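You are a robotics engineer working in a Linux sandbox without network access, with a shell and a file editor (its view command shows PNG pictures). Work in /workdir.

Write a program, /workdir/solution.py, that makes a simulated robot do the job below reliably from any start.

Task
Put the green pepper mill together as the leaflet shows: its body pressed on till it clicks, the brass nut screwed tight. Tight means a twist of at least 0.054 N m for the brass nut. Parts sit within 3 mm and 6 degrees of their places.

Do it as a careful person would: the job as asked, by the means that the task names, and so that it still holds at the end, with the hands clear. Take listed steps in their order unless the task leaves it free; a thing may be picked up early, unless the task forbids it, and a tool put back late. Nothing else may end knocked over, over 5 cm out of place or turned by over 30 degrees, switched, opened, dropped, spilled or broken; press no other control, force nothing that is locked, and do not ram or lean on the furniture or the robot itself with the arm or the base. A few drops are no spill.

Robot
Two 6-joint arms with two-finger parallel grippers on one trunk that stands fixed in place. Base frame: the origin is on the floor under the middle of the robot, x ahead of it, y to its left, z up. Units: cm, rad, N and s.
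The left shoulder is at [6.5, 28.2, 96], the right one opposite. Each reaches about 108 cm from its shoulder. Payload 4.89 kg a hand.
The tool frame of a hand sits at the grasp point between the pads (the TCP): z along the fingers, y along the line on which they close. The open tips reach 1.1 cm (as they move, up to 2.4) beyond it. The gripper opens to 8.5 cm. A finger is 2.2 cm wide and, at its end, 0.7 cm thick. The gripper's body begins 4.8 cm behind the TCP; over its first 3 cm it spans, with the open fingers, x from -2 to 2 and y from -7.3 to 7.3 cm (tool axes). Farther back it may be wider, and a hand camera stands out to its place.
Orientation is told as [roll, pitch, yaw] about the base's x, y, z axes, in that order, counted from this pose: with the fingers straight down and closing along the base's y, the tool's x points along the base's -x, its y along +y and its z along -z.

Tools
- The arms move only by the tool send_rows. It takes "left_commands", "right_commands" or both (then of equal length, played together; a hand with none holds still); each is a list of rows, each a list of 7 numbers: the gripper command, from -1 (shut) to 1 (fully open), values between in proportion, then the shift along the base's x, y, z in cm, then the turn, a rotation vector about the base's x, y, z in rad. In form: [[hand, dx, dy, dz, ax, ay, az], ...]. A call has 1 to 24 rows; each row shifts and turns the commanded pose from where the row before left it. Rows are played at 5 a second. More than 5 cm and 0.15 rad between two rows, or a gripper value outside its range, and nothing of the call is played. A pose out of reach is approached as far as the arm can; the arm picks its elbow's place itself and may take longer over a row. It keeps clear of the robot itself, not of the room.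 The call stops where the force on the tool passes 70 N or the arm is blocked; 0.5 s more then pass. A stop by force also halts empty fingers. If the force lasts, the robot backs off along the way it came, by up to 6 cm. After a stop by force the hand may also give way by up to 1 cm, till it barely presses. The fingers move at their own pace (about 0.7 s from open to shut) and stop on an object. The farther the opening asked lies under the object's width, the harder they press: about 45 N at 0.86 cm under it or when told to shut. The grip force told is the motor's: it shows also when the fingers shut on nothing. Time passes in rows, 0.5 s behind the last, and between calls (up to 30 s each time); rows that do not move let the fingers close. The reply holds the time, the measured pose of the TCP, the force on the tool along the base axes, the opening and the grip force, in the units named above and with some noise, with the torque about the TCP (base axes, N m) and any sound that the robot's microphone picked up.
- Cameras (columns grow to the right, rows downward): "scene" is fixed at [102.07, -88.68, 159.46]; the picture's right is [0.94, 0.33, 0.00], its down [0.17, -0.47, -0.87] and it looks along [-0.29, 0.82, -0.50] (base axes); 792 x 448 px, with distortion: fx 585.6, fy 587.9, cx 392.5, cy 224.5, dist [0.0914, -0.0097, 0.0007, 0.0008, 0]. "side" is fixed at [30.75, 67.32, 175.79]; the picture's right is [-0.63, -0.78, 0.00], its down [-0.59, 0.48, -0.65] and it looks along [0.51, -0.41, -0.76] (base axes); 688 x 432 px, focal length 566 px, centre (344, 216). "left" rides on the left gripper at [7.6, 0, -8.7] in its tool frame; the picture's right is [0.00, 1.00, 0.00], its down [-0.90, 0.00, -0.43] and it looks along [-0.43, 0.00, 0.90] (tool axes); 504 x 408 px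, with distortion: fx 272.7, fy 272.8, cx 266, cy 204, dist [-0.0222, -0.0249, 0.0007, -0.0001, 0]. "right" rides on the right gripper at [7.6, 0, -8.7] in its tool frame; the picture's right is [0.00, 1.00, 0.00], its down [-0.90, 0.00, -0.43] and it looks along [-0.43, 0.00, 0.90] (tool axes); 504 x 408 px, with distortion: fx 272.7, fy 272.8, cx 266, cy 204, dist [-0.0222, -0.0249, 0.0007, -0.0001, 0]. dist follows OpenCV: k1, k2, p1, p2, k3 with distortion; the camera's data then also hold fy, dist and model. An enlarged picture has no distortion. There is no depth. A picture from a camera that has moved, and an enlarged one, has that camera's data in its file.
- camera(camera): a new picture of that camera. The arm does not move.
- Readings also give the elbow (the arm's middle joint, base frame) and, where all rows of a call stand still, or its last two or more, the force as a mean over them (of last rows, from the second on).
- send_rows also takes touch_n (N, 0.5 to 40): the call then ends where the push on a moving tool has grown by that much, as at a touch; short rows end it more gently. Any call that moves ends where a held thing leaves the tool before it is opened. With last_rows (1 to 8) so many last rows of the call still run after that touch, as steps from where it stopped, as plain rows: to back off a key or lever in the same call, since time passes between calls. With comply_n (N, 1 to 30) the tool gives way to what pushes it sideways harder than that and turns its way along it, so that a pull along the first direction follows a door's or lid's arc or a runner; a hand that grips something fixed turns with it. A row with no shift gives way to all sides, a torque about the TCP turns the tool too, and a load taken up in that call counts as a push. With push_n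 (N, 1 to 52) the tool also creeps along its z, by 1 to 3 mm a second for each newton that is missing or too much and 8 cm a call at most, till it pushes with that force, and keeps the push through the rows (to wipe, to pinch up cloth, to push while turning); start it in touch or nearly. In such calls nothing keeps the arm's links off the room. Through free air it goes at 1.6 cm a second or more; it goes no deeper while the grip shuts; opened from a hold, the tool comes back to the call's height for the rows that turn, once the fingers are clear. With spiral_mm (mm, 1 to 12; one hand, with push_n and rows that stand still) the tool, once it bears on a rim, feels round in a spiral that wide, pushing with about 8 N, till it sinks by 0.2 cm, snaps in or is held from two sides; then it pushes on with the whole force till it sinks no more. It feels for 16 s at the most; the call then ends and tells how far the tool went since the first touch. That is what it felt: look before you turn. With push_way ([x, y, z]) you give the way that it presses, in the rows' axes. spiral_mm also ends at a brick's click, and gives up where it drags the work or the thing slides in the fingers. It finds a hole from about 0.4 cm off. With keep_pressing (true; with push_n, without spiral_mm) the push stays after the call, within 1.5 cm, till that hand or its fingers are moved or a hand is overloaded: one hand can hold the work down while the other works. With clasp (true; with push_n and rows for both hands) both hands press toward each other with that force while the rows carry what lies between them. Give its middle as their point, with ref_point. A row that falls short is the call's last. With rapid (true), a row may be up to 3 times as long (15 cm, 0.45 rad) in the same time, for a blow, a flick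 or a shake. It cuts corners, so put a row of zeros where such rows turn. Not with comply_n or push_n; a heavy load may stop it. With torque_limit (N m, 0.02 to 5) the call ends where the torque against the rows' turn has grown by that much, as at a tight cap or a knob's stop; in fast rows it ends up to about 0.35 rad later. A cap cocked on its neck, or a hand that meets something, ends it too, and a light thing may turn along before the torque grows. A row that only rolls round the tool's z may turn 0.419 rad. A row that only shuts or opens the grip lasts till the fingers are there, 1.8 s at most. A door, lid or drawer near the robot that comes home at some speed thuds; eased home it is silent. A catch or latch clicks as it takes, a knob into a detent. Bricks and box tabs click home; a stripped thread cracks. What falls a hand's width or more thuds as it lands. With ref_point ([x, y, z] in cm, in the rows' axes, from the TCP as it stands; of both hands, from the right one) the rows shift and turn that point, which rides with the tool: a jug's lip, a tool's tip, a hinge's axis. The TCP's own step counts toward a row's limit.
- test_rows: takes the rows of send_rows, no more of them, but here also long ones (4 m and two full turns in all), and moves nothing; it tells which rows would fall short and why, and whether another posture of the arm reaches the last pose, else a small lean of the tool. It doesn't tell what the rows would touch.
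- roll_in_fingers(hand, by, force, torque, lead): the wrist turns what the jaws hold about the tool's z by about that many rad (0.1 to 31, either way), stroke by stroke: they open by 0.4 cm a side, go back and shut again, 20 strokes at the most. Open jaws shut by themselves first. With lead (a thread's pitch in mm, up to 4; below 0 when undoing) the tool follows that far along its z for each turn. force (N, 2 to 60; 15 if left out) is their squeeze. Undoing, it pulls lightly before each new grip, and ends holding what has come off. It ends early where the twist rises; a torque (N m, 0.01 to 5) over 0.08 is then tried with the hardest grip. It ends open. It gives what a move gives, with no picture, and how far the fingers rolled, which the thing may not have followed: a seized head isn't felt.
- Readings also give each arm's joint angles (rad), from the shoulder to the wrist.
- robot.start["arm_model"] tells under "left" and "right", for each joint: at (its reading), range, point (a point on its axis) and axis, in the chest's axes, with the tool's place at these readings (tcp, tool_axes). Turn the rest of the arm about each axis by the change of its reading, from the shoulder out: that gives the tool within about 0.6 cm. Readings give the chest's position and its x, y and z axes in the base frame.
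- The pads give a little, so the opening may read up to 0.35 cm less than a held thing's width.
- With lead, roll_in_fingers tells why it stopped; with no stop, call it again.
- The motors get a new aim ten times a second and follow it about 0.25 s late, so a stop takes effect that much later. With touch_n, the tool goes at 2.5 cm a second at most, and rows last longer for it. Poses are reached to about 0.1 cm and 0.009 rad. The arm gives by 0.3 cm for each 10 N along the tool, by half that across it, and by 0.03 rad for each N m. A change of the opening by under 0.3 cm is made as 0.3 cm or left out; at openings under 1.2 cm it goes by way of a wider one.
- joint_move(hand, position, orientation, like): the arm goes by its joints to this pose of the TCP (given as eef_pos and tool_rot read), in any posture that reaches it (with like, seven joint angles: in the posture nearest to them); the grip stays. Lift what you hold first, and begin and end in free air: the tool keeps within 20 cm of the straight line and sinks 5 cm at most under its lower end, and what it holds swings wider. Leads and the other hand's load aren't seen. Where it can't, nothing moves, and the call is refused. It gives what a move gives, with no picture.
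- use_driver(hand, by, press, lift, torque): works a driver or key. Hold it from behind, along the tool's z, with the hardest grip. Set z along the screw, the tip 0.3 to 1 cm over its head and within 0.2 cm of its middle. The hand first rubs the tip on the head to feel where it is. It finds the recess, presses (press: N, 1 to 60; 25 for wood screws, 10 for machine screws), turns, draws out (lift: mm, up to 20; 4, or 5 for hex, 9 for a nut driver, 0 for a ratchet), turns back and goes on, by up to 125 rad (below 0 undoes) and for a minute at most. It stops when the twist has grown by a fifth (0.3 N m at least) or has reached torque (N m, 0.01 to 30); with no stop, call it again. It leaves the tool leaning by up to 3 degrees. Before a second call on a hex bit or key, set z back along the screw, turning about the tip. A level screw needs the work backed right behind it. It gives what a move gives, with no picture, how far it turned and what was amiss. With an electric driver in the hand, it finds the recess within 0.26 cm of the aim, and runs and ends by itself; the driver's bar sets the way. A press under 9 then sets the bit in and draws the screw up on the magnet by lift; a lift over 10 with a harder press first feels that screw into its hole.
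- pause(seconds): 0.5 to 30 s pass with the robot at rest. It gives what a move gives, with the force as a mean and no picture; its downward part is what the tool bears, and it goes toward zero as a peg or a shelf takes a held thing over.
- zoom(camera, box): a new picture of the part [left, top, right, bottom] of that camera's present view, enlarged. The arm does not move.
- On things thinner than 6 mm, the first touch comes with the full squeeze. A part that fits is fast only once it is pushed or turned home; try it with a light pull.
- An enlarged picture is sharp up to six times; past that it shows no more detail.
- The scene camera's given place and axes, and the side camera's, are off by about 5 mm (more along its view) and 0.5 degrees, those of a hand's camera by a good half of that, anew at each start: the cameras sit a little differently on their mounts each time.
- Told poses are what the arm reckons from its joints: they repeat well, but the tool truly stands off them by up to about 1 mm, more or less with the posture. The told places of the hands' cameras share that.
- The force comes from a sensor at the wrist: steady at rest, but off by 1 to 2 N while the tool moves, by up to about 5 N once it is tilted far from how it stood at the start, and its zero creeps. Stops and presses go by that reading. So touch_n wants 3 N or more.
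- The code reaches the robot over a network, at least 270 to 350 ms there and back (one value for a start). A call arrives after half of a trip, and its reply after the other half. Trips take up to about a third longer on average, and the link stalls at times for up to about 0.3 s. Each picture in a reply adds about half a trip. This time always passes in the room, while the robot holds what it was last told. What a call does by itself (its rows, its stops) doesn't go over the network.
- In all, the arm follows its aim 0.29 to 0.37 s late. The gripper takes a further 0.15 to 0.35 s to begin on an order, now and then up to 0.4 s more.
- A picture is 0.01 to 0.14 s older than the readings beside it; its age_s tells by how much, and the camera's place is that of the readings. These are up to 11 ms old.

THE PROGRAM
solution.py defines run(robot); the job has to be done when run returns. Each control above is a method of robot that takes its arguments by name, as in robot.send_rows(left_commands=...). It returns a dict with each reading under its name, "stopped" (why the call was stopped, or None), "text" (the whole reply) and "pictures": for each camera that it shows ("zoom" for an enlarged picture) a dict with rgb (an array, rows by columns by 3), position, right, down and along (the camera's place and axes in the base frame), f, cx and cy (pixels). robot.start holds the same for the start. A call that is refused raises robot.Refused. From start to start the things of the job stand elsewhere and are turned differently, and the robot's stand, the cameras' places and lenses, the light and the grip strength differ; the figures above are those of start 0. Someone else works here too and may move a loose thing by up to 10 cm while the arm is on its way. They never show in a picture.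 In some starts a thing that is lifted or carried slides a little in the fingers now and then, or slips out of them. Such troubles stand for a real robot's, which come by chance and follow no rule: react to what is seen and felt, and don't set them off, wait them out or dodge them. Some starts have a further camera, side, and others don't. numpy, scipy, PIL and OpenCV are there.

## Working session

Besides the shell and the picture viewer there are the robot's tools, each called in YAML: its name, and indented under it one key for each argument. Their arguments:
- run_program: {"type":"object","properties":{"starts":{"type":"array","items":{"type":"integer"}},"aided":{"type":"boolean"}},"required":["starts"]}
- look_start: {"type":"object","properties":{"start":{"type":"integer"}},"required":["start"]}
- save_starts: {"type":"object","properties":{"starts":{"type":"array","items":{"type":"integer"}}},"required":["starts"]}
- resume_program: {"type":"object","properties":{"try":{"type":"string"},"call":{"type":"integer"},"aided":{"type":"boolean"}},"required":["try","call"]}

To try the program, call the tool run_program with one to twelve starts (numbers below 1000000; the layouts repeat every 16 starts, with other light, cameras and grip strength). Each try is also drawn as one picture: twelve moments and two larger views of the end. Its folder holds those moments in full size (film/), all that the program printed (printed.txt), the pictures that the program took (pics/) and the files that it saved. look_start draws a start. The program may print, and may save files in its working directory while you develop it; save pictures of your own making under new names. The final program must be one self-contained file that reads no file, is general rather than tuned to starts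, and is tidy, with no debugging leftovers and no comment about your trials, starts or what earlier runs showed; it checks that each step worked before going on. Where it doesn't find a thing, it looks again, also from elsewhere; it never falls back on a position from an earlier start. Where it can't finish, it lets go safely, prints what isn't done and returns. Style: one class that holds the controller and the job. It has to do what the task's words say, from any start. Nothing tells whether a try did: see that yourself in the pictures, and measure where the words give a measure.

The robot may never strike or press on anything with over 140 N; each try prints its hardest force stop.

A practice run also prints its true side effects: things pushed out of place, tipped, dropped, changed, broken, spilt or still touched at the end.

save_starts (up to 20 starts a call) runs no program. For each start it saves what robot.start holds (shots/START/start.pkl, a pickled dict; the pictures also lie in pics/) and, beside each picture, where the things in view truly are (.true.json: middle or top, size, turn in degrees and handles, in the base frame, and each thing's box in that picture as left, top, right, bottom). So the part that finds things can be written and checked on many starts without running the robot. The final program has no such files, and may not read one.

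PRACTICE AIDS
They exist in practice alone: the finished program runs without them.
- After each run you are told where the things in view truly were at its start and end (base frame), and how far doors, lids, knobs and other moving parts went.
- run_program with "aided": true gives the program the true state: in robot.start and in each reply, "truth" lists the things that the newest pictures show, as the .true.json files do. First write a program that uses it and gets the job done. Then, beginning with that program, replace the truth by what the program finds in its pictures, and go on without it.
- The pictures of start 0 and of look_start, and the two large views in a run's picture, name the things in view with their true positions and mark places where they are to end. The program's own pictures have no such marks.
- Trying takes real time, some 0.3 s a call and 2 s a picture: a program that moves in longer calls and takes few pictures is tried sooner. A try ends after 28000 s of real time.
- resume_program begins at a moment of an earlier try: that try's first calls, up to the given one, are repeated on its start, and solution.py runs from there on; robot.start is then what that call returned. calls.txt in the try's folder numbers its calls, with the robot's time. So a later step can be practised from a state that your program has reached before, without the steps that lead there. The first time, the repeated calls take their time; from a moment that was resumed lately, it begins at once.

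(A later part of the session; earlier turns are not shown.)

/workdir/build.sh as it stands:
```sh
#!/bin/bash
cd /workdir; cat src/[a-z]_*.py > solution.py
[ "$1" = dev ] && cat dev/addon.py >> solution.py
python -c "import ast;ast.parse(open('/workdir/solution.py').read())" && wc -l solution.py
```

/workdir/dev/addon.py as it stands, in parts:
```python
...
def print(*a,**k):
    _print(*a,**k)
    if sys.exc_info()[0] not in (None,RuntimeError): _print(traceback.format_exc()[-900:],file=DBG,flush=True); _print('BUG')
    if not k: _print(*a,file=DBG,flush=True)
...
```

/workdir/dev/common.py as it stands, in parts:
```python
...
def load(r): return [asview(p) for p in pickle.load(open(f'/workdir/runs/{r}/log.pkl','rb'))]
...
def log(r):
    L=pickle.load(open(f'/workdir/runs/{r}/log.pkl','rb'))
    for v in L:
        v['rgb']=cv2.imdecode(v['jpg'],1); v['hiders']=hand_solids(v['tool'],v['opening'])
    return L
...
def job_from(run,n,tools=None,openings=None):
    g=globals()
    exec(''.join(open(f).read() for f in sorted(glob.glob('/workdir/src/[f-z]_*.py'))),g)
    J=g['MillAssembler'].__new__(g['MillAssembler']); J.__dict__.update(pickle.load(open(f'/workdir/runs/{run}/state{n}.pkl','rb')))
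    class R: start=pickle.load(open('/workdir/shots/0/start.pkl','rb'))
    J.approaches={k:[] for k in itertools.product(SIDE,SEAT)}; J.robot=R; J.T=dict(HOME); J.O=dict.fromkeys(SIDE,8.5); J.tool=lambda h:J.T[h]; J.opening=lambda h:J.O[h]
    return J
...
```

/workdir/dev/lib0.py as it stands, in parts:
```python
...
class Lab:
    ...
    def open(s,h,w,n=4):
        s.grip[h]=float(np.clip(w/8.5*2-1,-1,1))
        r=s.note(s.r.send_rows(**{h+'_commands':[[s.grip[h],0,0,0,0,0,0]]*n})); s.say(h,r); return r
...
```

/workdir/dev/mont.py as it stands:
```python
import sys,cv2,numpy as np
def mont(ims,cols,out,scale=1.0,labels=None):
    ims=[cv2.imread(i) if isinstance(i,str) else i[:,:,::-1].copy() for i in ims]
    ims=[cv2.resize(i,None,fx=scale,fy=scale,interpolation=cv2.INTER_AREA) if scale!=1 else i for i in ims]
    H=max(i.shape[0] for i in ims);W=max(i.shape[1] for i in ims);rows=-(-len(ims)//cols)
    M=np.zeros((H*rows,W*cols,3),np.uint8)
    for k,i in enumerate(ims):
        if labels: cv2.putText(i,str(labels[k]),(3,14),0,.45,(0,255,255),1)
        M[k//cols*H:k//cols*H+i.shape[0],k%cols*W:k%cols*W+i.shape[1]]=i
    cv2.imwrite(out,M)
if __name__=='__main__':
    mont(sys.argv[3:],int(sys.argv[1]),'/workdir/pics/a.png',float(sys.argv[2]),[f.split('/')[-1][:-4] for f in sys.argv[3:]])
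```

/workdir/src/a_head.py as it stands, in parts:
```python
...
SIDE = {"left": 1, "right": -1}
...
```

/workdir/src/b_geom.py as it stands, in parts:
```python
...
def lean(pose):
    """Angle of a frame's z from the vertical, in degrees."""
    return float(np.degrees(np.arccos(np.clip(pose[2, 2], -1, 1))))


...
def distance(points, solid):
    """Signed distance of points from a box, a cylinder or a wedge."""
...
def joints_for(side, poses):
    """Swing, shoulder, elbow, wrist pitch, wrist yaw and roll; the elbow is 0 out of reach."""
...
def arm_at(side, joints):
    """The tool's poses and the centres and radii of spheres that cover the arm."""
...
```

```bash
cd /workdir && cat src/i_steps*; cat dev/addon.py dev/opt.py dev/d.sh
```

```text
    # ------------------------------------------------------------ handling

    def pick(self, hand, name, hold):
        """Take a loose part with the tool at hold in the part's frame, and lift it."""
        self.approaches[hand, name].append((self.things[name] @ hold)[:3, 2])
        self.park(OTHER[hand])
        self.set_opening(hand, WIDTH[name] + SLACK)
        ready, views, gone = hold @ shift(z=-BACK_OFF), [], f"the {name} isn't where it was"
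        self.go_to_see(hand, {name: self.things[name]}, self.things[name] @ ready, (18, 24), self.things[name] @ hold)
        require(self.track(hand, name, views, 0.6), gone)
        self.go(hand, self.things[name] @ ready)
        require(self.track(hand, name, views, 0.3), gone)
        self.slide(hand, self.things[name] @ ready)
        require(self.slide(hand, self.things[name] @ hold, 0.5, touch_n=6), f"the hand met something on its way to the {name}")
        require(self.track(hand, name, views, 0.1), gone)
        self.slide(hand, self.things[name] @ hold)
        self.set_opening(hand, 0.0)
        if abs(self.opening(hand) - WIDTH[name]) > 0.45:
            raise RuntimeError(f"the fingers didn't get the {name}")
        held = inverted(self.tool(hand)) @ self.things[name]
        self.held[hand] = name, shift(y=-middle(name, held)[1]) @ held
        self.learn_hold(hand)
        self.lift(hand)

    def lift(self, hand):
        """Raise the held part clear of the counter or of the mill."""
        name, held = self.held[hand]
        pose = self.tool(hand) @ held
        clear = SEAT[name] + rise_at_mill(name) if self.is_on_mill(name, pose) else 4 + RADIUS[name] * (lean(pose) > 45)
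        self.slide(hand, shift(z=max(self.level + clear - pose[2, 3], 0)) @ self.tool(hand))

    def lower(self, hand, goal, stages):
        """Lower the held part to a pose, in stages (height, step), until it touches; gives how far above it stopped."""
        def move(height, step):
            return self.slide(hand, shift(z=height) @ goal @ inverted(self.held[hand][1]), step, touch_n=4)

        for count, stage in enumerate(stage for stage in stages if stage[0] < self.height_over(hand, goal) - 0.2):
            if not count or stage == stages[-1]:
                self.check_hold(hand)
                move(self.height_over(hand, goal), 0.2)
            if not move(*stage):
                break
        return self.height_over(hand, goal)

    def height_over(self, hand, goal):
        return (self.tool(hand) @ self.held[hand][1])[2, 3] - goal[2, 3]

    def feel_for_hole(self, hand, goal):
        """Press the held part lightly down the hole's chamfer, or else feel round for it; gives the height left."""
        for search in ({}, {"spiral_mm": 4 if self.held[hand][0] == "shaft" else 2}):
            if 0.3 < self.height_over(hand, goal) < 1.5:
                self.send(hand, np.zeros((8, 6)), push_n=7, push_way=[0, 0, -1], **search)
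        return max(self.height_over(hand, goal), 0.0)

    def release(self, hand):
        """Open the fingers and draw the hand back."""
        name, held = self.held.pop(hand)
        self.things[name] = self.tool(hand) @ held
        self.set_opening(hand, WIDTH[name] + SLACK)
        self.slide(hand, self.tool(hand) @ shift(z=-BACK_OFF))

    def put_down(self, hand, goal):
        """Set the held part on the counter."""
        self.check_hold(hand)
        name, held = self.held[hand]
        risk, above = self.best_placing(hand, name, inverted(held), shift(z=0.7) @ goal, self.things, False)
        if risk >= RISKY:
            raise RuntimeError(f"the {name} can't be set down there")
        goal = shift(z=-0.7) @ above
        self.go(hand, shift(z=4) @ goal @ inverted(held))
        short = self.lower(hand, goal, [(1.5, 0.5), (-1.0, 0.12)])
        if name == "shaft" and short > 0 and not is_lying(goal):
            short = self.feel_for_hole(hand, goal)
        if abs(short) > (0.45 if name == "shaft" else 0.95):
            raise RuntimeError(f"the {name} didn't come to rest where it should")
        self.release(hand)
        self.things[name] = goal
        require(self.track(hand, name, [], 0.3), f"the {name} didn't stay where it was put")

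    def put_on(self, hand):
        """Lower the held part to its seat on the mill."""
        self.check_hold(hand)
        name, held = self.held[hand]
        risk, seat = self.best_placing(hand, name, inverted(held), self.things["foot"] @ shift(z=SEAT[name]), self.things, True)
        if risk >= RISKY:
            raise RuntimeError(f"the {name} can't be put on as it is held")
        yaw, rise = heading(seat), rise_at_mill(name)

        def goal(ahead=0.0, aside=0.0, twist=0.0):
            return (shift(*self.things["foot"][:3, 3]) @ turn("z", yaw) @ shift(ahead, aside, SEAT[name])
                    @ turn("z", twist))

        self.locate_mill(hand, shift(z=rise) @ seat @ inverted(held))
        if name == "shaft" and self.site_risk(shift(*self.things["foot"][:3, 3])) > self.planned_risk + RISKY:
            raise RuntimeError("the foot stands badly now")
        self.go(hand, shift(z=rise) @ goal() @ inverted(held))
        stages = [(rise, 0.5), (rise - 2, 0.5), (max(rise - 5, 1.5), 0.15), (1.5, 0.5), (-0.35, 0.12)]
        for offset in TWISTS if name == "top" else NUDGES:
            short = self.lower(hand, goal(*offset), stages)
            if name in ("shaft", "ring", "body", "guide") and short > 0:
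                short = self.feel_for_hole(hand, goal())
            require(short > -0.28, f"there is no seat under the {name}")
            require(short < 3.2, f"the {name} doesn't go onto the shaft")
            if short < (1.0 if name == "spring" else 0.3):
                return self.release(hand)
            self.slide(hand, shift(z=0.5) @ self.tool(hand))
        raise RuntimeError(f"the {name} stays {short:.1f} cm above its seat")

    def is_seated(self, hand, name):
        """Look whether a part that was let go on the mill sits in its place; it counts as built if so."""
        seat = shift(*self.things["foot"][:3, 3]) @ turn("z", heading(self.things[name])) @ shift(z=SEAT[name])
        pose, support = self.fit_part(name, seat, [self.look(hand, outline_of({name: seat}))], 0.1, tipping=0.02 if name == "shaft" else 0.06)
        if support < 0.65 * SURE[name] or lean(pose) > 5 or length(middle(name, pose) - middle(name, seat)) > 0.4:
            return False
        self.built.append(name)
        if name == "shaft":
            self.things["foot"] = seat @ shift(z=-SEAT[name])
        self.things[name] = self.things["foot"] @ shift(z=SEAT[name])
        return True

    # ------------------------------------------------------------- the job

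    def place_foot(self):
        """Leave the foot where it stands if the mill can be built there, or else move it to a better site."""
        best = (self.site_risk(self.things["foot"]) - 3, None, None, None)
        for spot in self.free_spots("foot", self.things, 16):
            risk, hand, hold = self.best_way("foot", self.things, shift(*spot), on_mill=False)
            if hand:
                best = min(best, (risk + self.site_risk(shift(*spot)), hand, hold, shift(*spot)), key=first)
        _, hand, hold, site = best
        if hand:
            self.pick(hand, "foot", hold)
            self.put_down(hand, site)
        self.built, self.planned_risk = ["foot"], self.site_risk(shift(*self.things["foot"][:3, 3]))

    def make_way(self, name):
        """Move or turn a part, or else a neighbour of it or of the mill, so that it can be brought to its seat."""
        def remoteness(part):
            gaps = [length(middle(part, self.things[part]) - middle(other, self.things[other])) for other in (name, "foot")]
            return min(gaps[0], gaps[1] + 3)

        neighbours = sorted(without(self.things, "rack", name, *self.built), key=remoteness)[:3]
        choices = [(name, False), (name, True), *((part, False) for part in neighbours)]
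        moves = functools.lru_cache(lambda part, lying: self.moves(part, self.things, lying))
        best = (np.inf,)
        for rank, (twice, (part, lying)) in enumerate(itertools.product((False, True), choices)):
            for risk, hand, hold, goal in moves(part, lying) if best[0] > RISKY else ():
                if risk + rank + 6 < best[0]:
                    onward = self.onward_risk(name, {**self.things, part: goal}, twice)
                    if onward < RISKY:
                        best = min(best, (risk + rank + onward, part, hand, hold, goal), key=first)
        require(best[1:], f"no hand can get at the {name}")
        _, part, hand, hold, goal = best
        self.pick(hand, part, hold)
        self.put_down(hand, goal)

    def add(self, name):
        """Bring a part to its seat on the mill."""
        if self.is_on_mill(name, self.things[name]):
            hand = max(SIDE, key=lambda hand: self.tool(hand)[0, 3])
            self.locate_mill(hand, self.tool(hand))
            if self.is_seated(hand, name):
                return
        elif name == "shaft" and self.site_risk(shift(*self.things["foot"][:3, 3])) > self.planned_risk + 10:
            self.place_foot()
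        for moves_left in (3, 2, 1, 0):
            _, hand, hold = self.best_way(name, self.things, self.things["foot"] @ shift(z=SEAT[name]))
            if hand:
                break
            require(moves_left, f"the {name} can't be brought to the mill")
            self.make_way(name)
        self.pick(hand, name, hold)
        try:
            self.put_on(hand)
        except RuntimeError as trouble:
            if hand not in self.held or name == "spring":
                raise
            print(f"Trouble: {trouble}.")
            self.lift(hand)
            self.put_on(hand)
        require(self.is_seated(hand, name), f"the {name} doesn't sit right")

    def press_body(self):
        """Press on the body's rim with two fingertips until it clicks."""
        site = shift(*self.things["foot"][:3, 3])
        _, hand, pose = self.best_press(site, self.things)
        require(hand, "no hand can press the body")
        self.park(OTHER[hand])
        self.set_opening(hand, PRESS_OPENING)
        self.locate_mill(hand, shift(z=PRESS_RISE) @ pose)
        pose = shift(*self.things["foot"][:3, 3]) @ inverted(site) @ pose
        self.go(hand, shift(z=PRESS_RISE) @ pose)
        self.slide(hand, shift(z=0.7) @ pose, 0.5, touch_n=5)
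        self.slide(hand, shift(z=-0.5) @ pose, 0.12, touch_n=4)
        on_rim = -0.45 < self.tool(hand)[2, 3] - pose[2, 3] < 0.6
        clicked = on_rim and any(self.push(hand, force) for force in (32, 42))
        self.slide(hand, shift(z=PRESS_RISE) @ pose)
        require(clicked, "the body didn't click")

    def push(self, hand, force):
        self.send(hand, np.zeros((12, 6)), push_n=force, push_way=[0, 0, -1])
        return "snap" in self.reading["text"]

    def tighten(self):
        """Hold the top with one hand and screw the nut down with the other."""
        site = shift(*self.things["foot"][:3, 3])
        _, hand, over, hold = self.best_pair(site, self.things)
        require(hand, "the two hands can't both reach the mill")
        over, hold, holder = shift(z=-SEAT["nut"]) @ inverted(site) @ over, inverted(site) @ hold, OTHER[hand]
        self.park(hand)
        self.set_opening(holder, FULL_OPENING - 1)
        self.locate_mill(holder, site @ hold @ shift(z=-BACK_OFF))
        hold = shift(*self.things["foot"][:3, 3]) @ hold
        self.go(holder, hold @ shift(z=-BACK_OFF))
        require(self.slide(holder, hold, 0.5, touch_n=6), "the hand met something on its way to the top")
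        self.set_opening(holder, 0.0)
        if abs(self.opening(holder) - WIDTH["top"]) > 0.45:
            raise RuntimeError("the fingers didn't get the top")
        self.set_opening(hand, WIDTH["nut"] + SLACK)
        self.screw_nut(hand, over)
        self.let_go(holder)

    def find_nut(self, hand, over, heights):
        """Measure the nut's place from these heights over it, with the fingers open."""
        views, nut = [], self.things["nut"]
        for height in heights:
            self.slide(hand, shift(*nut[:3, 3] + height * UP) @ over, 0.5, touch_n=5)
            views.append(self.look(hand, outline_of({"nut": nut})))
            nut, _ = fit(turned_shape(("nut", 0.0)), nut, views, (0.2, 0.2, 0.25, 0, 0, 0))
        self.things["nut"] = nut

    def screw_nut(self, hand, over):
        """Run the nut down, feel that it is tight, and turn the shaft back to the middle of its play in the top."""
        self.go(hand, shift(*self.things["nut"][:3, 3] + NUT_RISE * UP) @ over)
        self.find_nut(hand, over, (NUT_RISE, 0.3))
        self.slide(hand, shift(*self.things["nut"][:3, 3]) @ over)
        if not any("twist" in str(self.act("roll_in_fingers", hand=hand, by=31.0, force=15, torque=0.08, lead=PITCH)["stopped"])
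                   for _ in range(6)):
            raise RuntimeError("the nut turns without getting tight")
        self.set_opening(hand, 0.0)
        if abs(self.opening(hand) - WIDTH["nut"]) > 0.45:
            raise RuntimeError("the fingers didn't get the nut")
        slack = self.twist(hand, 0.0)
        torques = (self.twist(hand, -0.06) - slack for _ in range(12))
        torque = next((torque for torque in torques if torque > 0.1), None)
        if torque is None:
            raise RuntimeError("the nut doesn't feel tight")
        self.twist(hand, GRIP_GIVE * min(torque, 0.16) + SQUARE_PLAY)
        self.set_opening(hand, WIDTH["nut"] + SLACK)
        before = self.things["nut"][2, 3]
        self.things["nut"] = shift(z=-NUT_TRAVEL) @ self.things["nut"]
        self.find_nut(hand, over, (0.3, NUT_RISE))
        require(self.things["nut"][2, 3] < max(before, self.things["foot"][2, 3] + SEAT["nut"] + 0.1) - NUT_TRAVEL / 2,
                "the nut hasn't come down")

    def twist(self, hand, angle):
        """Turn the tool about the vertical; gives the torque on it after that."""
        count = 1 + int(abs(angle) / 0.1)
        self.send(hand, [[0, 0, 0, 0, 0, angle / count]] * count + [[0] * 6] * 4)
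        return self.reading[hand + "_torque"][2]

    def let_go(self, hand):
        """Open the fingers a little, and draw the hand back."""
        self.set_opening(hand, self.opening(hand) + SLACK)
        self.slide(hand, self.tool(hand) @ shift(z=-BACK_OFF), 1.0)

    def put_away(self, hand):
        """Set the held part down: back where it was, or else on a free spot."""
        self.lift(hand)
        self.check_hold(hand)
        name, held = self.held[hand]
        places = [(5.0 * lying, goal) for lying in (False, True) for goal in self.resting_places(name, self.things, lying)]
        if name in self.things and not self.is_on_mill(name, self.things[name]):
            places.append((0.0, self.things[name]))
        costs = [cost + self.best_placing(hand, name, inverted(held), shift(z=0.7) @ goal, self.things, False)[0]
                 for cost, goal in places]
        for k in np.argsort(costs)[:3]:
            try:
                return self.put_down(hand, places[k][1])
            except RuntimeError:
                if hand not in self.held:
                    return
                self.lift(hand)
        self.leave(hand)

    def leave(self, hand):
        """Lower the held part right where it is until it rests on something, and let go of it."""
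        self.slide(hand, shift(z=self.level - self.tool(hand)[2, 3]) @ self.tool(hand), 0.5, touch_n=4)
        self.release(hand)

    def clear_hands(self):
        """Set down what is held, and take both hands away."""
        for hand in sorted(SIDE, key=lambda hand: -self.tool(hand)[2, 3]):
            if hand in self.held:
                self.put_away(hand)
            elif self.tool(hand)[2, 3] < self.level + SHAFT_TIP + 4:
                self.let_go(hand)
        for hand in SIDE:
            self.park(hand)

    def attempt(self, step, *arguments):
        """Do a step; if it fails, clear the hands, find everything anew and try again."""
        for count in range(ATTEMPTS):
            try:
                if count:
                    self.clear_hands()
                    if step not in (self.map_counter, self.clear_hands):
                        self.take_stock("right" if count % 2 else "left")
                return step(*arguments)
            except Exception as trouble:
                print(f"Trouble: {trouble}.")
        raise RuntimeError("no attempt is left")

    def assemble(self):
        steps = [("find the parts", self.map_counter), ("place the foot", self.place_foot)]
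        for name in ORDER:
            steps.append((f"put on the {name}", self.add, name))
            if name == "body":
                steps.append(("press the body home", self.press_body))
        steps.append(("tighten the nut", self.tighten))
        try:
            while steps:
                self.attempt(*steps[0][1:])
                del steps[0]
        except RuntimeError:
            print("Not done: " + ", ".join(step[0] for step in steps) + ".")
        try:
            self.attempt(self.clear_hands)
        except RuntimeError:
            print("Not done: take the hands away.")


def run(robot):
    MillAssembler(robot).assemble()

# ---- development add-on
import pickle, time, traceback, sys, base64
OPT={}
#OPT
np.set_printoptions(precision=2, suppress=True, linewidth=200)
TRUE_NAME={'mill foot':'foot','mill shaft':'shaft','grinding ring':'ring','mill spring':'spring','green mill body':'body','shaft guide':'guide','green mill top':'top','brass nut':'nut','shaft rack':'rack'}
LOG=[]; TRUTH={}; FITS=[]
DBG=open('dbg.txt','w')
def P(*a): print(*a,file=DBG,flush=True)
_print=print
def print(*a,**k):
    _print(*a,**k)
    if sys.exc_info()[0] not in (None,RuntimeError): _print(traceback.format_exc()[-900:],file=DBG,flush=True); _print('BUG')
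    if not k: _print(*a,file=DBG,flush=True)
_fit=fit
def fit(shape,pose,views,spread,pivot=None,hiders=()):
    out=_fit(shape,pose,views,spread,pivot,hiders)
    FITS.append(out[1])
    v=views[-1]
    if 'idx' in v:
        pts=shown_edges(shape,out[0],v,hiders)[0]; c,r,_=project(v,pts)
        e=LOG[v['idx']]
        if out[1]>=e.get('support',-1)-.0: e['support']=out[1]; e['edge']=np.c_[c,r].astype(np.float32)
    return out
_fc=fit_coils
def fit_coils(*a):
    out=_fc(*a); FITS.append(out[1]); return out
class Spy:
    def __init__(s,robot): s._r=robot; s.start=robot.start; s.Refused=robot.Refused; s.n=0
    def __getattr__(s,k):
        f=getattr(s._r,k)
        def g(**a):
            r=f(**a); s.n+=1
            tr=r.get('truth')
            if tr:
                for t in (tr['things'] if isinstance(tr,dict) else tr):
                    if t['name'] in TRUE_NAME: TRUTH[TRUE_NAME[t['name']]]=dict(t,n=s.n)
            if k=='roll_in_fingers': P('      rolled',r['text'].split('fingers rolled:')[-1][:24].replace('\n',' '),r[a['hand']+'_eef_pos'])
            if 'heard' in r['text']: P('      heard',r['text'].split('heard')[1][:60].split('\n')[0])
            if r.get('stopped') and 'as much as was asked' not in r['stopped']: P('      stopped',k,r['stopped'][:150])
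            return r
        return g
class Dev(MillAssembler):
    tag=''
    def T(s): return f"[{s.robot.n}|{s.reading['t']:.0f}]"
    def err(s,name,pose=None):
        t=TRUTH.get(name)
        if not t: return ''
        pose=s.things.get(name) if pose is None else pose
        if pose is None: return f"true {t['centre']}"
        return f"err{middle(name,pose)-t['centre']} lean {lean(pose):.0f}/{t.get('tilt')}"+('' if t['n']==s.robot.n else ' (old)')
    def look(s,hand,things=None,margin=.8):
        v=super().look(hand,things,margin); v['idx']=len(LOG)
        LOG.append(dict({k:v[k] for k in ('f','cx','cy','told','pose','tool','opening','counter tones')},jpg=cv2.imencode('.png',v['rgb'])[1],hand=hand,n=s.robot.n,tag=traceback.extract_stack()[-2].name.replace('picture_of_',''),truth=dict(TRUTH),things=dict(s.things),held=dict(s.held),built=list(s.built)))
        return v
    def identify(s,hand,name,views):
        del FITS[:]; n=len(LOG); ok=super().identify(hand,name,views)
        P(s.T(),'identify',name,ok,f'#{n}+{len(LOG)-n}',np.sort(FITS)[::-1][:3],s.err(name)); return ok
    def track(s,hand,name,views,reach):
        del FITS[:]
        try: return super().track(hand,name,views,reach)
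        finally: P('    track',name,f'#{len(LOG)-1}',np.array(FITS),s.err(name))
    def check_hold(s,hand):
        del FITS[:]; b=s.held[hand][1]; r=super().check_hold(hand); n,a=s.held[hand]
        P('    hold',f'#{len(LOG)-1}',np.array(FITS),'SLID' if length(middle(n,a)-middle(n,b))>.06 or length(rotation_between(a,b))>.02 else '',middle(n,a)-middle(n,b),f'{np.degrees(length(rotation_between(a,b))):.1f}',s.err(n,s.tool(hand)@a)); return r
    def pick(s,hand,name,hold):
        t=s.things[name]@hold
        P(s.T(),'pick',name,hand,f'tilt {180-lean(hold):.0f} world {180-lean(t):.0f}',t[:3,3]); super().pick(hand,name,hold); P('    opening',s.reading[hand+'_opening'],s.reading[hand+'_grip_force'])
    def lower(s,hand,goal,careful):
        r=super().lower(hand,goal,careful); P('  ',s.T(),f'lowered, short {r:.2f}',s.reading[hand+'_wrist_force'],goal[:3,3]); return r
    def feel_for_hole(s,hand,goal):
        n=s.robot.n; r=super().feel_for_hole(hand,goal); n==s.robot.n or P('  ',s.T(),f'felt, short {r:.2f}',s.reading[hand+'_wrist_force']); return r
    def twist(s,hand,a):
        r=super().twist(hand,a); P('    twist',a,s.reading[hand+'_torque']); return r
    def find_hold(s,hand):
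        del FITS[:]; b=s.held[hand][1]; r=super().find_hold(hand); n,a=s.held[hand]
        P('    FINDHOLD',f'#{len(LOG)-2}',np.array(FITS),middle(n,a)-middle(n,b),f'{np.degrees(length(rotation_between(a,b))):.1f}',s.err(n,s.tool(hand)@a)); return r
    def find_nut(s,hand,over,h):
        del FITS[:]; super().find_nut(hand,over,h); P('    nut',np.array(FITS),s.things['nut'][:3,3]-s.things['foot'][:3,3],s.err('nut'))
    def place_foot(s):
        super().place_foot(); P('    site',s.things['foot'][:3,3],f'risk {s.planned_risk:.1f} edge {s.edge}')
    def put_on(s,hand):
        name=s.held[hand][0]; drop=OPT.get('drop',{}).pop(name,None)
        if drop:
            spot=s.free_spots(name,s.things,1)[0]; held=s.held[hand][1]; best=None
            for az in AZIMUTHS:
              for az2 in AZIMUTHS[::2]:
                pose=turn('z',az)@turn('y',np.radians(drop[0]))@turn('z',az2); pose=shift(*spot+drop[1]*UP-middle(name,pose))@pose
                t=pose@inverted(held); j=joints_for(SIDE[hand],t[None]); c=s.travel_risk(hand,j)[0]+.003*length((j[0]-joints_for(SIDE[hand],s.tool(hand)))*JOINT_LEVER)
                if best is None or c<best[0]: best=(c,t)
            s.go(hand,best[1]); del s.held[hand]; s.things.pop(name); s.set_opening(hand,WIDTH[name]+2.5); s.act('pause',seconds=2)
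            raise RuntimeError('TEST DROP')
        return super().put_on(hand)
    def locate_mill(s,hand,near):
        super().locate_mill(hand,near); o=OPT.get('offset',{}).get(s.held.get(hand,[0])[0])
        if o is not None: s.things['foot']=shift(*o)@s.things['foot']
    def is_seated(s,hand,name):
        del FITS[:]; r=super().is_seated(hand,name); P('  ',s.T(),'seated',name,r,f'#{len(LOG)-1}',np.array(FITS),s.err(name)); return r
    def attempt(s,step,*a):
        s.steps=getattr(s,'steps',0)+1
        if s.steps<=OPT.get('skip',0): return
        if s.steps>OPT.get('last',99): raise KeyboardInterrupt
        P(s.T(),'==',step.__name__,*a); r=super().attempt(step,*a)
        pickle.dump({k:v for k,v in s.__dict__.items() if k not in('robot','reading','imprint')},open(f'state{s.robot.n}.pkl','wb')); return r
def run(robot):
    spy=Spy(robot)
    if 'state' in OPT:
        state,pics=pickle.loads(base64.b64decode(OPT['state'])); spy.start=dict(robot.start,pictures={h:dict(p,rgb=np.zeros((408,504,3))) for h,p in pics.items()})
    job=Dev(spy)
    if 'drops' in OPT: OPT['drop']=OPT['drops'][int(robot.start['pictures']['left']['rgb'].sum())%len(OPT['drops'])]; P('DROPS',OPT['drop'])
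    if 'state' in OPT: job.__dict__.update(state); job.steps=0; spy.n=OPT['n']
    try: job.assemble()
    except KeyboardInterrupt: pass
    except Exception: P(traceback.format_exc()); _print('CRASH')
    finally: pickle.dump(LOG,open('log.pkl','wb'))
# opt.py "dict(...)" [RUN N]: dev build with options, resuming from runs/RUN/stateN.pkl
import sys,subprocess,pickle,base64,glob,json,numpy as np
subprocess.run(['/workdir/build.sh','dev']); o=eval(sys.argv[1])
if len(sys.argv)>2:
    r,n=sys.argv[2],int(sys.argv[3]); S=pickle.load(open(f'/workdir/runs/{r}/state{n}.pkl','rb'))
    ns=sorted(int(f.split('state')[1][:-4]) for f in glob.glob(f'/workdir/runs/{r}/state*.pkl'))
    pics={h:json.load(open(f'/workdir/runs/{r}/pics/000_{h}.json')) for h in('left','right')}
    o.update(skip=S.pop('steps',ns.index(n)+1),n=n,state=base64.b64encode(pickle.dumps((S,pics))).decode())
    if 'more' in o: o['last']=o['skip']+o['more']
s=open('/workdir/solution.py').read(); open('/workdir/solution.py','w').write(s.replace('#OPT','OPT='+repr(o)))
#!/bin/bash
# d.sh RUN from_pattern n
grep -v "identify .* True" /workdir/runs/$1/dbg.txt | sed -n "/$2/,\$p" | head -${3:-30} | sed 's/  */ /g; s/\[ /[/g; s/ \]/]/g' | cut -c1-130
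```

```bash
cd /workdir && ls runs | tail -12; ls runs/033_start49; grep -n "" runs/033_start49/dbg.txt | grep -v "identify .* True" | sed 's/  */ /g' | cut -c1-170 | sed -n '1,200p' | grep -n -i -B12 -A14 "blocked" | head -90
```

```text
032_start38
032_start39
032_start4
032_start40
032_start43
032_start45
033_start48
033_start49
033_start50
033_start54
033_start56
033_start58
calls.txt
dbg.txt
film
film.png
log.pkl
pics
printed.txt
solution.py
state130.pkl
state191.pkl
state286.pkl
state297.pkl
state34.pkl
state355.pkl
state400.pkl
state429.pkl
state462.pkl
state466.pkl
state64.pkl
62-83:Trouble: TEST DROP.
63-89:[225|411] pick body left tilt 72 world 24 [63.57 6.02 93.46]
64-90: track body #90 [0.82 0.82] err[-0.12 -0.09 0.23] lean 91/91
65-91: track body #91 [0.79 0.76] err[-0.12 -0.09 0.22] lean 91/91
66-92: track body #92 [0.77 0.84] err[-0.12 -0.09 0.22] lean 91/91
67-93: opening 4.2 34.8
68-94: hold #94 [0.95 0.95 0.96] [-0. 0. -0.] 0.0 err[-0.07 -0.14 0.19] lean 91/92
69-95: track foot #95 [0.57 0.57] err[-0.17 -0.09 0.19] lean 0/0
70-96: track foot #96 [0.54 0.57] err[-0.13 -0.11 0.16] lean 0/0
71-97: hold #97 [0.78 0.82 0.82] [-0.01 -0.01 0.01] 0.1 err[-0.09 -0.07 0.17] lean 0/0
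72-98: hold #98 [0.72 0.72 0.73] [-0. -0.01 -0. ] 0.0 err[-0.13 -0.11 0.18] lean 0/0
73-99: [255|476] lowered, short 0.36 [3.0, -3.1, -0.8] [71.17 -0.11 91.81]
74:100: stopped send_rows stopped in row 4 (left hand): the arm was blocked (forearm on something outside); the commanded pose is now the measured one
75:101: stopped send_rows stopped in row 5 (left hand): the arm was blocked (forearm on something outside); the commanded pose is now the measured one
76-102: [257|479] felt, short 0.97 [2.6, -3.0, -0.8]
77-103: hold #99 [0.71 0.72 0.71] [-0. -0.01 -0. ] 0.1 err[-0.07 -0.05 0.16] lean 2/1
78-104: [261|486] lowered, short 0.50 [2.8, -2.7, -0.4] [71.17 -0.11 91.81]
79:105: stopped send_rows stopped in row 4 (left hand): the arm was blocked (forearm on something outside); the commanded pose is now the measured one
80:106: stopped send_rows stopped in row 4 (left hand): the arm was blocked (forearm on something outside); the commanded pose is now the measured one
81-107: [263|489] felt, short 1.10 [2.0, -2.9, -1.5]
82-108: hold #100 [0.72 0.73 0.73] [-0. -0. -0.] 0.1 err[-0.08 -0.1 0.17] lean 2/1
83-109: [267|495] lowered, short 0.45 [1.9, -1.3, -1.5] [71.27 -0.14 91.81]
84:110: stopped send_rows stopped in row 4 (left hand): the arm was blocked (forearm on something outside); the commanded pose is now the measured one
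85:111: stopped send_rows stopped in row 5 (left hand): the arm was blocked (forearm on something outside); the commanded pose is now the measured one
86-112: [269|498] felt, short 1.15 [1.7, -2.6, -1.1]
87-113: hold #101 [0.75 0.75 0.75] [-0. 0. -0.] 0.1 err[-0.09 -0.03 0.16] lean 2/1
88-114: [273|504] lowered, short 0.99 [2.5, -2.5, 0.6] [71.08 -0.08 91.81]
89:115: stopped send_rows stopped in row 6 (left hand): the arm was blocked (forearm on something outside); the commanded pose is now the measured one
90-116: [275|509] felt, short 1.71 [2.0, -3.3, -1.0]
91-117: hold #102 [0.63 0.67 0.76] SLID [-0. 0.01 0. ] 2.2 err[-0.13 -0.07 0.22] lean 3/2
92-118: hold #103 [0.74 0.76 0.78] [ 0. -0. -0.] 0.1 err[-0.08 -0.13 0.21] lean 0/1
93-119: [282|518] lowered, short 0.78 [3.0, -3.6, 0.3] [71.2 -0.01 91.81]
94-120: [283|521] felt, short 0.10 [1.4, -5.9, 4.1]
95-121: [286|525] seated body True #104 [0.63] err[-0.13 -0.01 0.11] lean 0/0
96-122:[286|525] == press_body
97-123: track foot #105 [0.57 0.57] err[ 0.05 -0.05 0.21] lean 0/0
98-124: track foot #106 [0.49 0.49] err[ 0.03 -0.03 0.21] lean 0/0
99-125: heard : snap
100-126: stopped send_rows stopped in row 4 (left hand): the held thing left the tool; the commanded pose is now the measured one
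101-127:[297|551] == add guide
102-128:[297|551] pick guide left tilt 0 world 0 [61.55 -9.63 94.39]
103-129: track guide #107 [0.78 0.78] err[-0.05 -0.1 0.24] lean 0/0
```

```bash
cd /workdir && cat dev/common.py dev/show.py dev/t_mc.py; sed -n 1,3p runs/033_start49/calls.txt | cut -c1-300
```

```text
import pickle,sys,time,glob
sys.path.insert(0,'/workdir/dev')
from mont import mont
for f in sorted(glob.glob('/workdir/src/[a-e]_*.py')): exec(compile(open(f).read(),f,'exec'))
np.set_printoptions(precision=2,suppress=True,linewidth=170)
def asview(p,fix=np.eye(4)):
    v=dict(p); T=np.eye(4); T[:3,:]=np.stack([p['right'],p['down'],p['along'],p['position']],-1)
    T[:3,:3]=Rotation.from_matrix(T[:3,:3]).as_matrix()
    v['told']=T; v['pose']=T@fix
    if 'tool' not in v:
        v['hand']=h=p['cam']
        if h in SIDE: P,R,o=p['arm_'+h]; t=np.eye(4); t[:3,:3]=R; t[:3,3]=P; v['tool']=t; v['opening']=o
    if p.get('dist') is not None:
        K=np.array([[p['f'],0,p['cx']-.5],[0,p.get('fy',p['f']),p['cy']-.5],[0,0,1]]); K2=K.copy(); K2[1,1]=p['f']
        v['rgb']=cv2.undistort(p['rgb'],K,np.array(p['dist']),None,K2)
    return v
def load(r): return [asview(p) for p in pickle.load(open(f'/workdir/runs/{r}/log.pkl','rb'))]
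def overlay(v,shape,pose,hiders=(),scale=1,gamma=.75,col=(255,0,0)):
    im=(255*(v['rgb']/255.)**gamma).astype(np.uint8)
    if scale!=1: im=cv2.resize(im,None,fx=scale,fy=scale,interpolation=cv2.INTER_CUBIC)
    P,_=shown_edges(shape,pose,v,hiders); c,r,_=project(v,P)
    for a,b in zip(c,r): cv2.circle(im,(int(((a+.5)*scale-.5)*16),int(((b+.5)*scale-.5)*16)),20,col,-1,cv2.LINE_AA,4)
    return im
NAME={'mill foot':'foot','mill shaft':'shaft','grinding ring':'ring','mill spring':'spring','green mill body':'body','shaft guide':'guide','green mill top':'top','brass nut':'nut','shaft rack':'rack'}
def survey(s):
    cal=pickle.load(open('/workdir/dev/cal.pkl','rb')); l=load(f'016_start{s}')
    for v in l: v['pose']=v['told']@cal[s,v['hand'],'full'][0]
    return [v for v in l if v['tag'].startswith('full')],l[-1]['truth']
def log(r):
    L=pickle.load(open(f'/workdir/runs/{r}/log.pkl','rb'))
    for v in L:
        v['rgb']=cv2.imdecode(v['jpg'],1); v['hiders']=hand_solids(v['tool'],v['opening'])
    return L
def crop(im,c,r,half,scale=1):
    im=np.pad(im,((half,half),(half,half),(0,0))); c,r=int(np.clip(c,0,im.shape[1]-2*half)),int(np.clip(r,0,im.shape[0]-2*half)); return im[r:r+2*half,c:c+2*half]
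def job_from(run,n,tools=None,openings=None):
    g=globals()
    exec(''.join(open(f).read() for f in sorted(glob.glob('/workdir/src/[f-z]_*.py'))),g)
    J=g['MillAssembler'].__new__(g['MillAssembler']); J.__dict__.update(pickle.load(open(f'/workdir/runs/{run}/state{n}.pkl','rb')))
    class R: start=pickle.load(open('/workdir/shots/0/start.pkl','rb'))
    J.approaches={k:[] for k in itertools.product(SIDE,SEAT)}; J.robot=R; J.T=dict(HOME); J.O=dict.fromkeys(SIDE,8.5); J.tool=lambda h:J.T[h]; J.opening=lambda h:J.O[h]
    return J
def surveyed(r):
    L=log(r); V=[]
    for h,a in (('right',0),('left',6)):
        vs=L[a:a+5]; later=[v for v in L[a+6:] if v['hand']==h and v['counter tones'] is not None]
        if later:
            w=later[0]; E=inverted(w['told'])@w['pose']; ct=w['counter tones']
        else:
            E,lev,_=calibrate(vs,90); grid=level_grid(np.arange(68, 88, 0.5), np.arange(-20, 20, 0.5), 90)
            ct=np.median(np.concatenate([x[y] for x,y in (from_above(v,tones(v),grid) for v in vs)]),0)
        for v in vs: v['pose']=v['told']@E; v['counter tones']=ct
        V+=vs
    return L,V
# usage: show.py run idx [idx...]  -> pics/a.png with fitted edges
import sys,pickle,cv2,numpy as np
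sys.path.insert(0,'/workdir/dev'); from mont import mont
a=sys.argv[1:]; ims=[]; lab=[]; raw=False
for x in a:
    if x=='raw': raw=True; continue
    if not x.replace('-','').isdigit(): L=pickle.load(open(f'/workdir/runs/{x}/log.pkl','rb')); run=x; continue
    e=L[int(x)]; im=(255*(cv2.imdecode(e['jpg'],1)/255.)**.75).astype(np.uint8)
    for c,r in e.get('edge',()) if not raw else (): cv2.circle(im,(int(c*16),int(r*16)),16,(255,0,0),-1,cv2.LINE_AA,4)
    ims.append(im); lab.append(f"{run[4:]} #{x} {e['hand'][0]} {e['tag'][:26]} {e.get('support',0):.2f}")
n=len(ims); mont(ims,min(n,3) if n<7 else 4,'/workdir/pics/a.png',1 if n<7 else .75,lab)
# t_mc.py seed count mode(move|drop) [part]: planner against random displacements
exec(open('/workdir/dev/common.py').read())
import os
seed,count,mode=int(sys.argv[1]),int(sys.argv[2]),sys.argv[3]; only=sys.argv[4:] 
R={}
for r in sorted(glob.glob('/workdir/runs/03[0-9]_start*')+glob.glob('/workdir/runs/02[67]_start*')):
    ns=sorted(int(f.split('state')[1][:-4]) for f in glob.glob(r+'/state*.pkl'))
    if len(ns)>=10: R[int(r.split('start')[1])%16]=(os.path.basename(r),{len(pickle.load(open(f'{r}/state{n}.pkl','rb'))['built']):n for n in ns})
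def case(k):
    rng=np.random.default_rng(k); r,ns=R[rng.choice(list(R))]; name=rng.choice(only or ORDER).item()
    J=job_from(r,ns[1+ORDER.index(name)]); assert J.built[-1]==list(SEAT)[ORDER.index(name)]
    old=J.things[name]
    for _ in range(500):
        a=rng.uniform(0,6.3); d=rng.uniform(4,10) if mode=='move' else rng.uniform(0,12)
        if mode=='move' and name!='shaft': p=shift(d*np.cos(a),d*np.sin(a))@old
        else:
            c=middle(name,old if rng.random()<.6 else J.things['foot']); rs=[q for q in rests(name) if round(lean(q)) in (0,80,89,90,91,93,178,180) and (name not in('guide','body','foot') or lean(q)<(100 if name=='body' else 10))]
            p=shift(c[0]+d*np.cos(a),c[1]+d*np.sin(a),J.level)@turn('z',rng.uniform(0,6.3))@rs[rng.integers(len(rs))]
        o=outline_of({name:p})
        if o[:,0].min()>J.edge+1 and o[:,0].max()<J.edge+31 and min(distance(o,s).min() for s in solids_of(without(J.things,name))+J.furniture[2:])>(1.5 if mode=='move' else .3): break
    if name=='spring' and p[0,2]>0.1: p=p@shift(z=2.4)@turn('y',np.pi)
    J.things[name]=p; J.fence_off(outline_of(without(J.things,'rack'))[:,0].max()); return r,J,name
def plan(J,name):
    moves=[]
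    J.pick=lambda hand,part,hold:moves.append(part); J.put_down=lambda hand,goal:J.things.update({moves[-1]:goal})
    for left in (3,2,1,0):
        risk,hand,hold=J.best_way(name,J.things,J.things['foot']@shift(z=SEAT[name]))
        if hand: return True,moves
        if not left: return False,moves
        try: J.make_way(name)
        except RuntimeError: return False,moves
if count:
  from collections import Counter
  C=Counter()
  for k in range(seed,seed+count):
    r,J,name=case(k); p=J.things[name]; t=time.time()
    gaps={n:round(min(distance(outline_of({name:p}),s).min() for s in solids_of({n:q})),1) for n,q in without(J.things,name,*J.built[1:]).items()}
    gaps['leaf']=round(min([distance(outline_of({name:p}),s).min() for s in J.furniture[2:]]+[99]),1)
    ok,moves=plan(J,name); C[name,ok]+=1; C['moves',len(moves)]+=1
    if not ok or time.time()-t>40: print(ok,k,r,name,f'lean {lean(p):.0f}',(middle(name,p)-J.things['foot'][:3,3])[:2].round(0),f'x {middle(name,p)[0]:.0f}',{n:float(g) for n,g in gaps.items() if g<4},moves,f'{time.time()-t:.0f}s',flush=True)
  print(sorted((k[0],k[1],v) for k,v in C.items()))
1 1.9 s send_rows
2 4.1 s send_rows
3 4.4 s zoom
```

```bash
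cd /workdir && cat > /tmp/a.py <<'E'
exec(open('/workdir/dev/common.py').read())
L=log('033_start49'); J=job_from('033_start49',191)
print(J.edge,J.level)
for i in (98,99,100,101,102,103,104):
    t=L[i]['tool']; j=joints_for(1,t); _,c,r=arm_at(1,j)
    g=distance(c,J.counter[0])-r
    print(i,t[:3,3],j,180-lean(t),g.argmin(),g.min().round(2),c[g.argmin()]); 
print(g)
E
python /tmp/a.py; ls runs/033_start49/pics | sed -n '100,112p'; ls runs/033_start49/film; cat runs/033_start49/pics/$(ls runs/033_start49/pics | grep json | sed -n 102p) | head -c 900
```

```text
52.75 90.132301745344
98 [70.61 -0.05 99.94] [-0.54  0.72  1.72 -1.22  2.04  0.16] 72.09165979341466 9 2.37 [52.38 15.64 98.  ]
99 [70.75  0.04 99.6 ] [-0.54  0.74  1.72 -1.25  2.03  0.17] 73.41662559323728 9 1.4 [52.54 15.75 97.03]
100 [70.84 -0.11 99.71] [-0.54  0.74  1.71 -1.25  2.04  0.17] 73.60861525355108 9 1.42 [52.66 15.56 97.05]
101 [70.83 -0.25 99.8 ] [-0.54  0.74  1.71 -1.25  2.03  0.16] 73.76601301752508 9 1.43 [52.67 15.58 97.06]
102 [ 70.3    0.   100.57] [-0.54  0.71  1.73 -1.23  2.03  0.16] 72.69665976904373 9 2.7 [52.1  15.86 98.33]
103 [70.79  0.02 99.89] [-0.54  0.7   1.72 -1.18  2.04  0.17] 69.99062130692663 9 3.29 [52.48 15.77 98.93]
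104 [ 64.99   0.35 100.36] [-0.59  0.62  1.86 -1.17  2.08  0.19] 69.94006895561863 9 4.82 [47.34 15.96 99.46]
[38.85 35.17 31.48 27.8  24.12 20.43 16.75 13.06  9.38  4.82  5.79  7.18  8.79 10.28 41.13 43.03 45.09 10.12 11.78 13.61 16.19 17.11 14.19 11.99 10.27  9.21]
123_zoom.png
126_zoom.json
126_zoom.png
128_zoom.json
128_zoom.png
132_zoom.json
132_zoom.png
135_zoom.json
135_zoom.png
138_zoom.json
138_zoom.png
141_zoom.json
141_zoom.png
00_0s.png
01_41s.png
02_88s.png
03_110s.png
04_158s.png
05_223s.png
06_310s.png
07_434s.png
08_595s.png
09_696s.png
10_870s.png
11_1007s.png
{"position": [60.13, 0.38, 113.02], "right": [0.0497, 0.9987, -0.007], "down": [-0.1277, 0.0132, 0.9917], "along": [0.9906, -0.0483, 0.1282], "f": 380.3, "cx": 241.8, "cy": 172.3, "age_s": 0.139}
```

```bash
cd /workdir && cat > /tmp/a.py <<'E'
exec(open('/workdir/dev/common.py').read())
import os
rows=[]
for r in sorted(glob.glob('runs/02[67]_start*')+glob.glob('runs/03*_start*')):
    try: L=pickle.load(open(r+'/log.pkl','rb'))
    except Exception: continue
    st=sorted(glob.glob(r+'/state*.pkl'))
    if not st: continue
    S=pickle.load(open(st[0],'rb'))
    if not S.get('counter'): continue
    best=None
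    for i,v in enumerate(L):
        j=joints_for(SIDE[v['hand']],v['tool']); _,c,rr=arm_at(SIDE[v['hand']],j)
        g=distance(c,S['counter'][0])-rr
        if best is None or g.min()<best[0]: best=(g.min(),g.argmin(),i,v['tag'],180-lean(v['tool']),list(v['held']and [n for n,_ in v['held'].values()]))
    print(os.path.basename(r),'%.1f sphere %d #%d %s tilt %.0f %s'%best)
E
python /tmp/a.py | sort -k2 -n | head -24; grep -l "blocked" runs/*/dbg.txt
```

```text
033_start49 1.4 sphere 9 #99 hold tilt 73 ['body']
031_start35 2.0 sphere 9 #99 track tilt 85 []
032_start39 2.4 sphere 9 #124 track tilt 85 []
030_start15 3.3 sphere 9 #99 track tilt 85 []
027_start6 4.7 sphere 25 #59 hold tilt 90 ['body']
032_start38 4.9 sphere 25 #66 hold tilt 90 ['body']
033_start50 5.3 sphere 25 #170 hold tilt 61 ['top']
027_start7 5.4 sphere 9 #101 track tilt 85 []
033_start56 5.4 sphere 9 #127 hold tilt 56 ['ring']
027_start1 5.5 sphere 9 #59 hold tilt 65 ['body']
032_start45 5.5 sphere 9 #75 hold tilt 72 ['body']
027_start4 5.6 sphere 25 #114 track tilt 50 []
027_start8 5.6 sphere 9 #97 track tilt 85 []
032_start40 5.7 sphere 9 #104 track tilt 85 []
027_start5 5.8 sphere 9 #110 track tilt 85 []
030_start13 5.8 sphere 9 #136 hold tilt 72 ['body']
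031_start33 5.8 sphere 9 #99 track tilt 85 []
031_start45 6.5 sphere 25 #50 track tilt 50 []
026_start3 6.6 sphere 9 #73 hold tilt 72 ['body']
033_start58 6.6 sphere 25 #106 hold tilt 50 ['ring']
030_start9 6.7 sphere 25 #51 track tilt 42 []
030_start12 6.8 sphere 25 #52 track tilt 42 []
030_start14 6.8 sphere 25 #50 track tilt 42 []
030_start11 6.9 sphere 25 #50 track tilt 42 []
runs/033_start49/dbg.txt
```

```bash
cd /workdir && cat dev/sub.py; cat dev/t_plan.py | head -30; cat > /tmp/a.py <<'E'
exec(open('/workdir/dev/common.py').read())
for r,i in (('031_start35',99),('032_start39',124),('030_start15',99),('033_start49',98),('033_start49',99)):
    L=pickle.load(open(f'runs/{r}/log.pkl','rb')); S=pickle.load(open(sorted(glob.glob(f'runs/{r}/state*.pkl'))[0],'rb'))
    v=L[i]; j=joints_for(SIDE[v['hand']],v['tool']); _,c,rr=arm_at(SIDE[v['hand']],j)
    print(r,S['edge'],S['level'],j,'end',c[9],c[13],'forearm dir',np.cos(j[1]+j[2]), v['tool'][:3,3], L[i+1]['tag'], L[i+1]['tool'][:3,3])
E
python /tmp/a.py
```

```text
def sub(f,*pairs):
    s=open(f).read()
    for a,b in pairs:
        assert a in s,(f,a)
        s=s.replace(a,b)
    open(f,'w').write(s)
exec(open('dev/common.py').read())
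exec(open('src/f_job.py').read())
import os,json
def layout(k):
    T={}
    for f in glob.glob(f'shots/{k}/pics/*.true.json'):
        for t in json.load(open(f))['things']: T[t['name']]=t
    l=pickle.load(open(glob.glob(f'runs/01[45]_start{k}/log.pkl')[0],'rb'))
    for v in l: T.update({n:t for n,t in v.get('truth',{}).items() if n not in T})
    return T
def world(k,flip=0):
    T=layout(k); J=MillAssembler.__new__(MillAssembler); J.level=90.
    J.edge=e=round((T['leaflet']['centre'][0]-15-2)/5)*5+2.
    L=shift(*T['leaflet']['centre'][:2],90)@turn('z',np.radians(T['leaflet']['yaw']+90))
    J.counter=[box(shift(e+40,0,45),(40,200,45))]
    J.furniture=[tent(L,*LEAFLET),box(shift(e+48,0,90),(20,200,9)),box(shift(e+58,0,90),(20,200,30))]
    J.things={}
    for n,m in NAME.items():
        t=T.get(n) or T['mill shaft']; P=shift(*t['centre'][:2],90)@turn('z',np.radians(t['yaw']))
        if m=='shaft': P=P@shift(z=.7)
        if m=='body' and t['tilt']>45: P=P@turn('z',flip*np.pi+np.pi/2)@rests('body')[1]
        J.things[m]=P
    G=level_grid(MAP_X,MAP_Y,90); cy=T['dish cloth']['centre'][1] if 'dish cloth' in T else -33
    J.free_counter=np.min([G[...,0]-e,G[...,1]-cy-11,e+28-G[...,0]],0)
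    return J
if __name__=='__main__':
  for k in map(int,sys.argv[1:]):
    J=world(k,k%2); t=time.time(); site=J.things['foot']; th=dict(J.things); o=[]
    for n in ORDER:
        g=site@shift(z=SEAT[n]); r,h,hold=J.best_way(n,th,g); th[n]=g
031_start35 62.5 90.02769188699163 [-0.56  0.85  1.6  -1.48  1.61  0.  ] end [54.91 12.96 93.69] [46.97  0.35 93.69] forearm dir -0.7728937355793555 [ 68.58 -12.2  101.48] track [ 73.43 -14.95 111.03]
032_start39 57.75 90.15711758897822 [-0.7   0.83  1.63 -1.47  2.    0.04] end [50.13  7.15 94.41] [40.58 -4.29 94.41] forearm dir -0.7729296367036189 [ 64.6  -11.23 102.2 ] track [ 70.81 -10.81 111.18]
030_start15 57.5 89.98841332340072 [-0.77  0.86  1.58 -1.45  2.33  0.09] end [48.54  3.23 93.8 ] [38.22 -7.52 93.8 ] forearm dir -0.7633151703396499 [ 63.22  -8.51 101.52] track [ 68.56  -8.75 111.06]
033_start49 52.75 90.132301745344 [-0.54  0.72  1.72 -1.22  2.04  0.16] end [52.38 15.64 98.  ] [44.66  2.9  98.  ] forearm dir -0.7638980584579058 [70.61 -0.05 99.94] hold [70.75  0.04 99.6 ]
033_start49 52.75 90.132301745344 [-0.54  0.74  1.72 -1.25  2.03  0.17] end [52.54 15.75 97.03] [44.86  2.98 97.03] forearm dir -0.7748355842237072 [70.75  0.04 99.6 ] hold [70.84 -0.11 99.71]
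```

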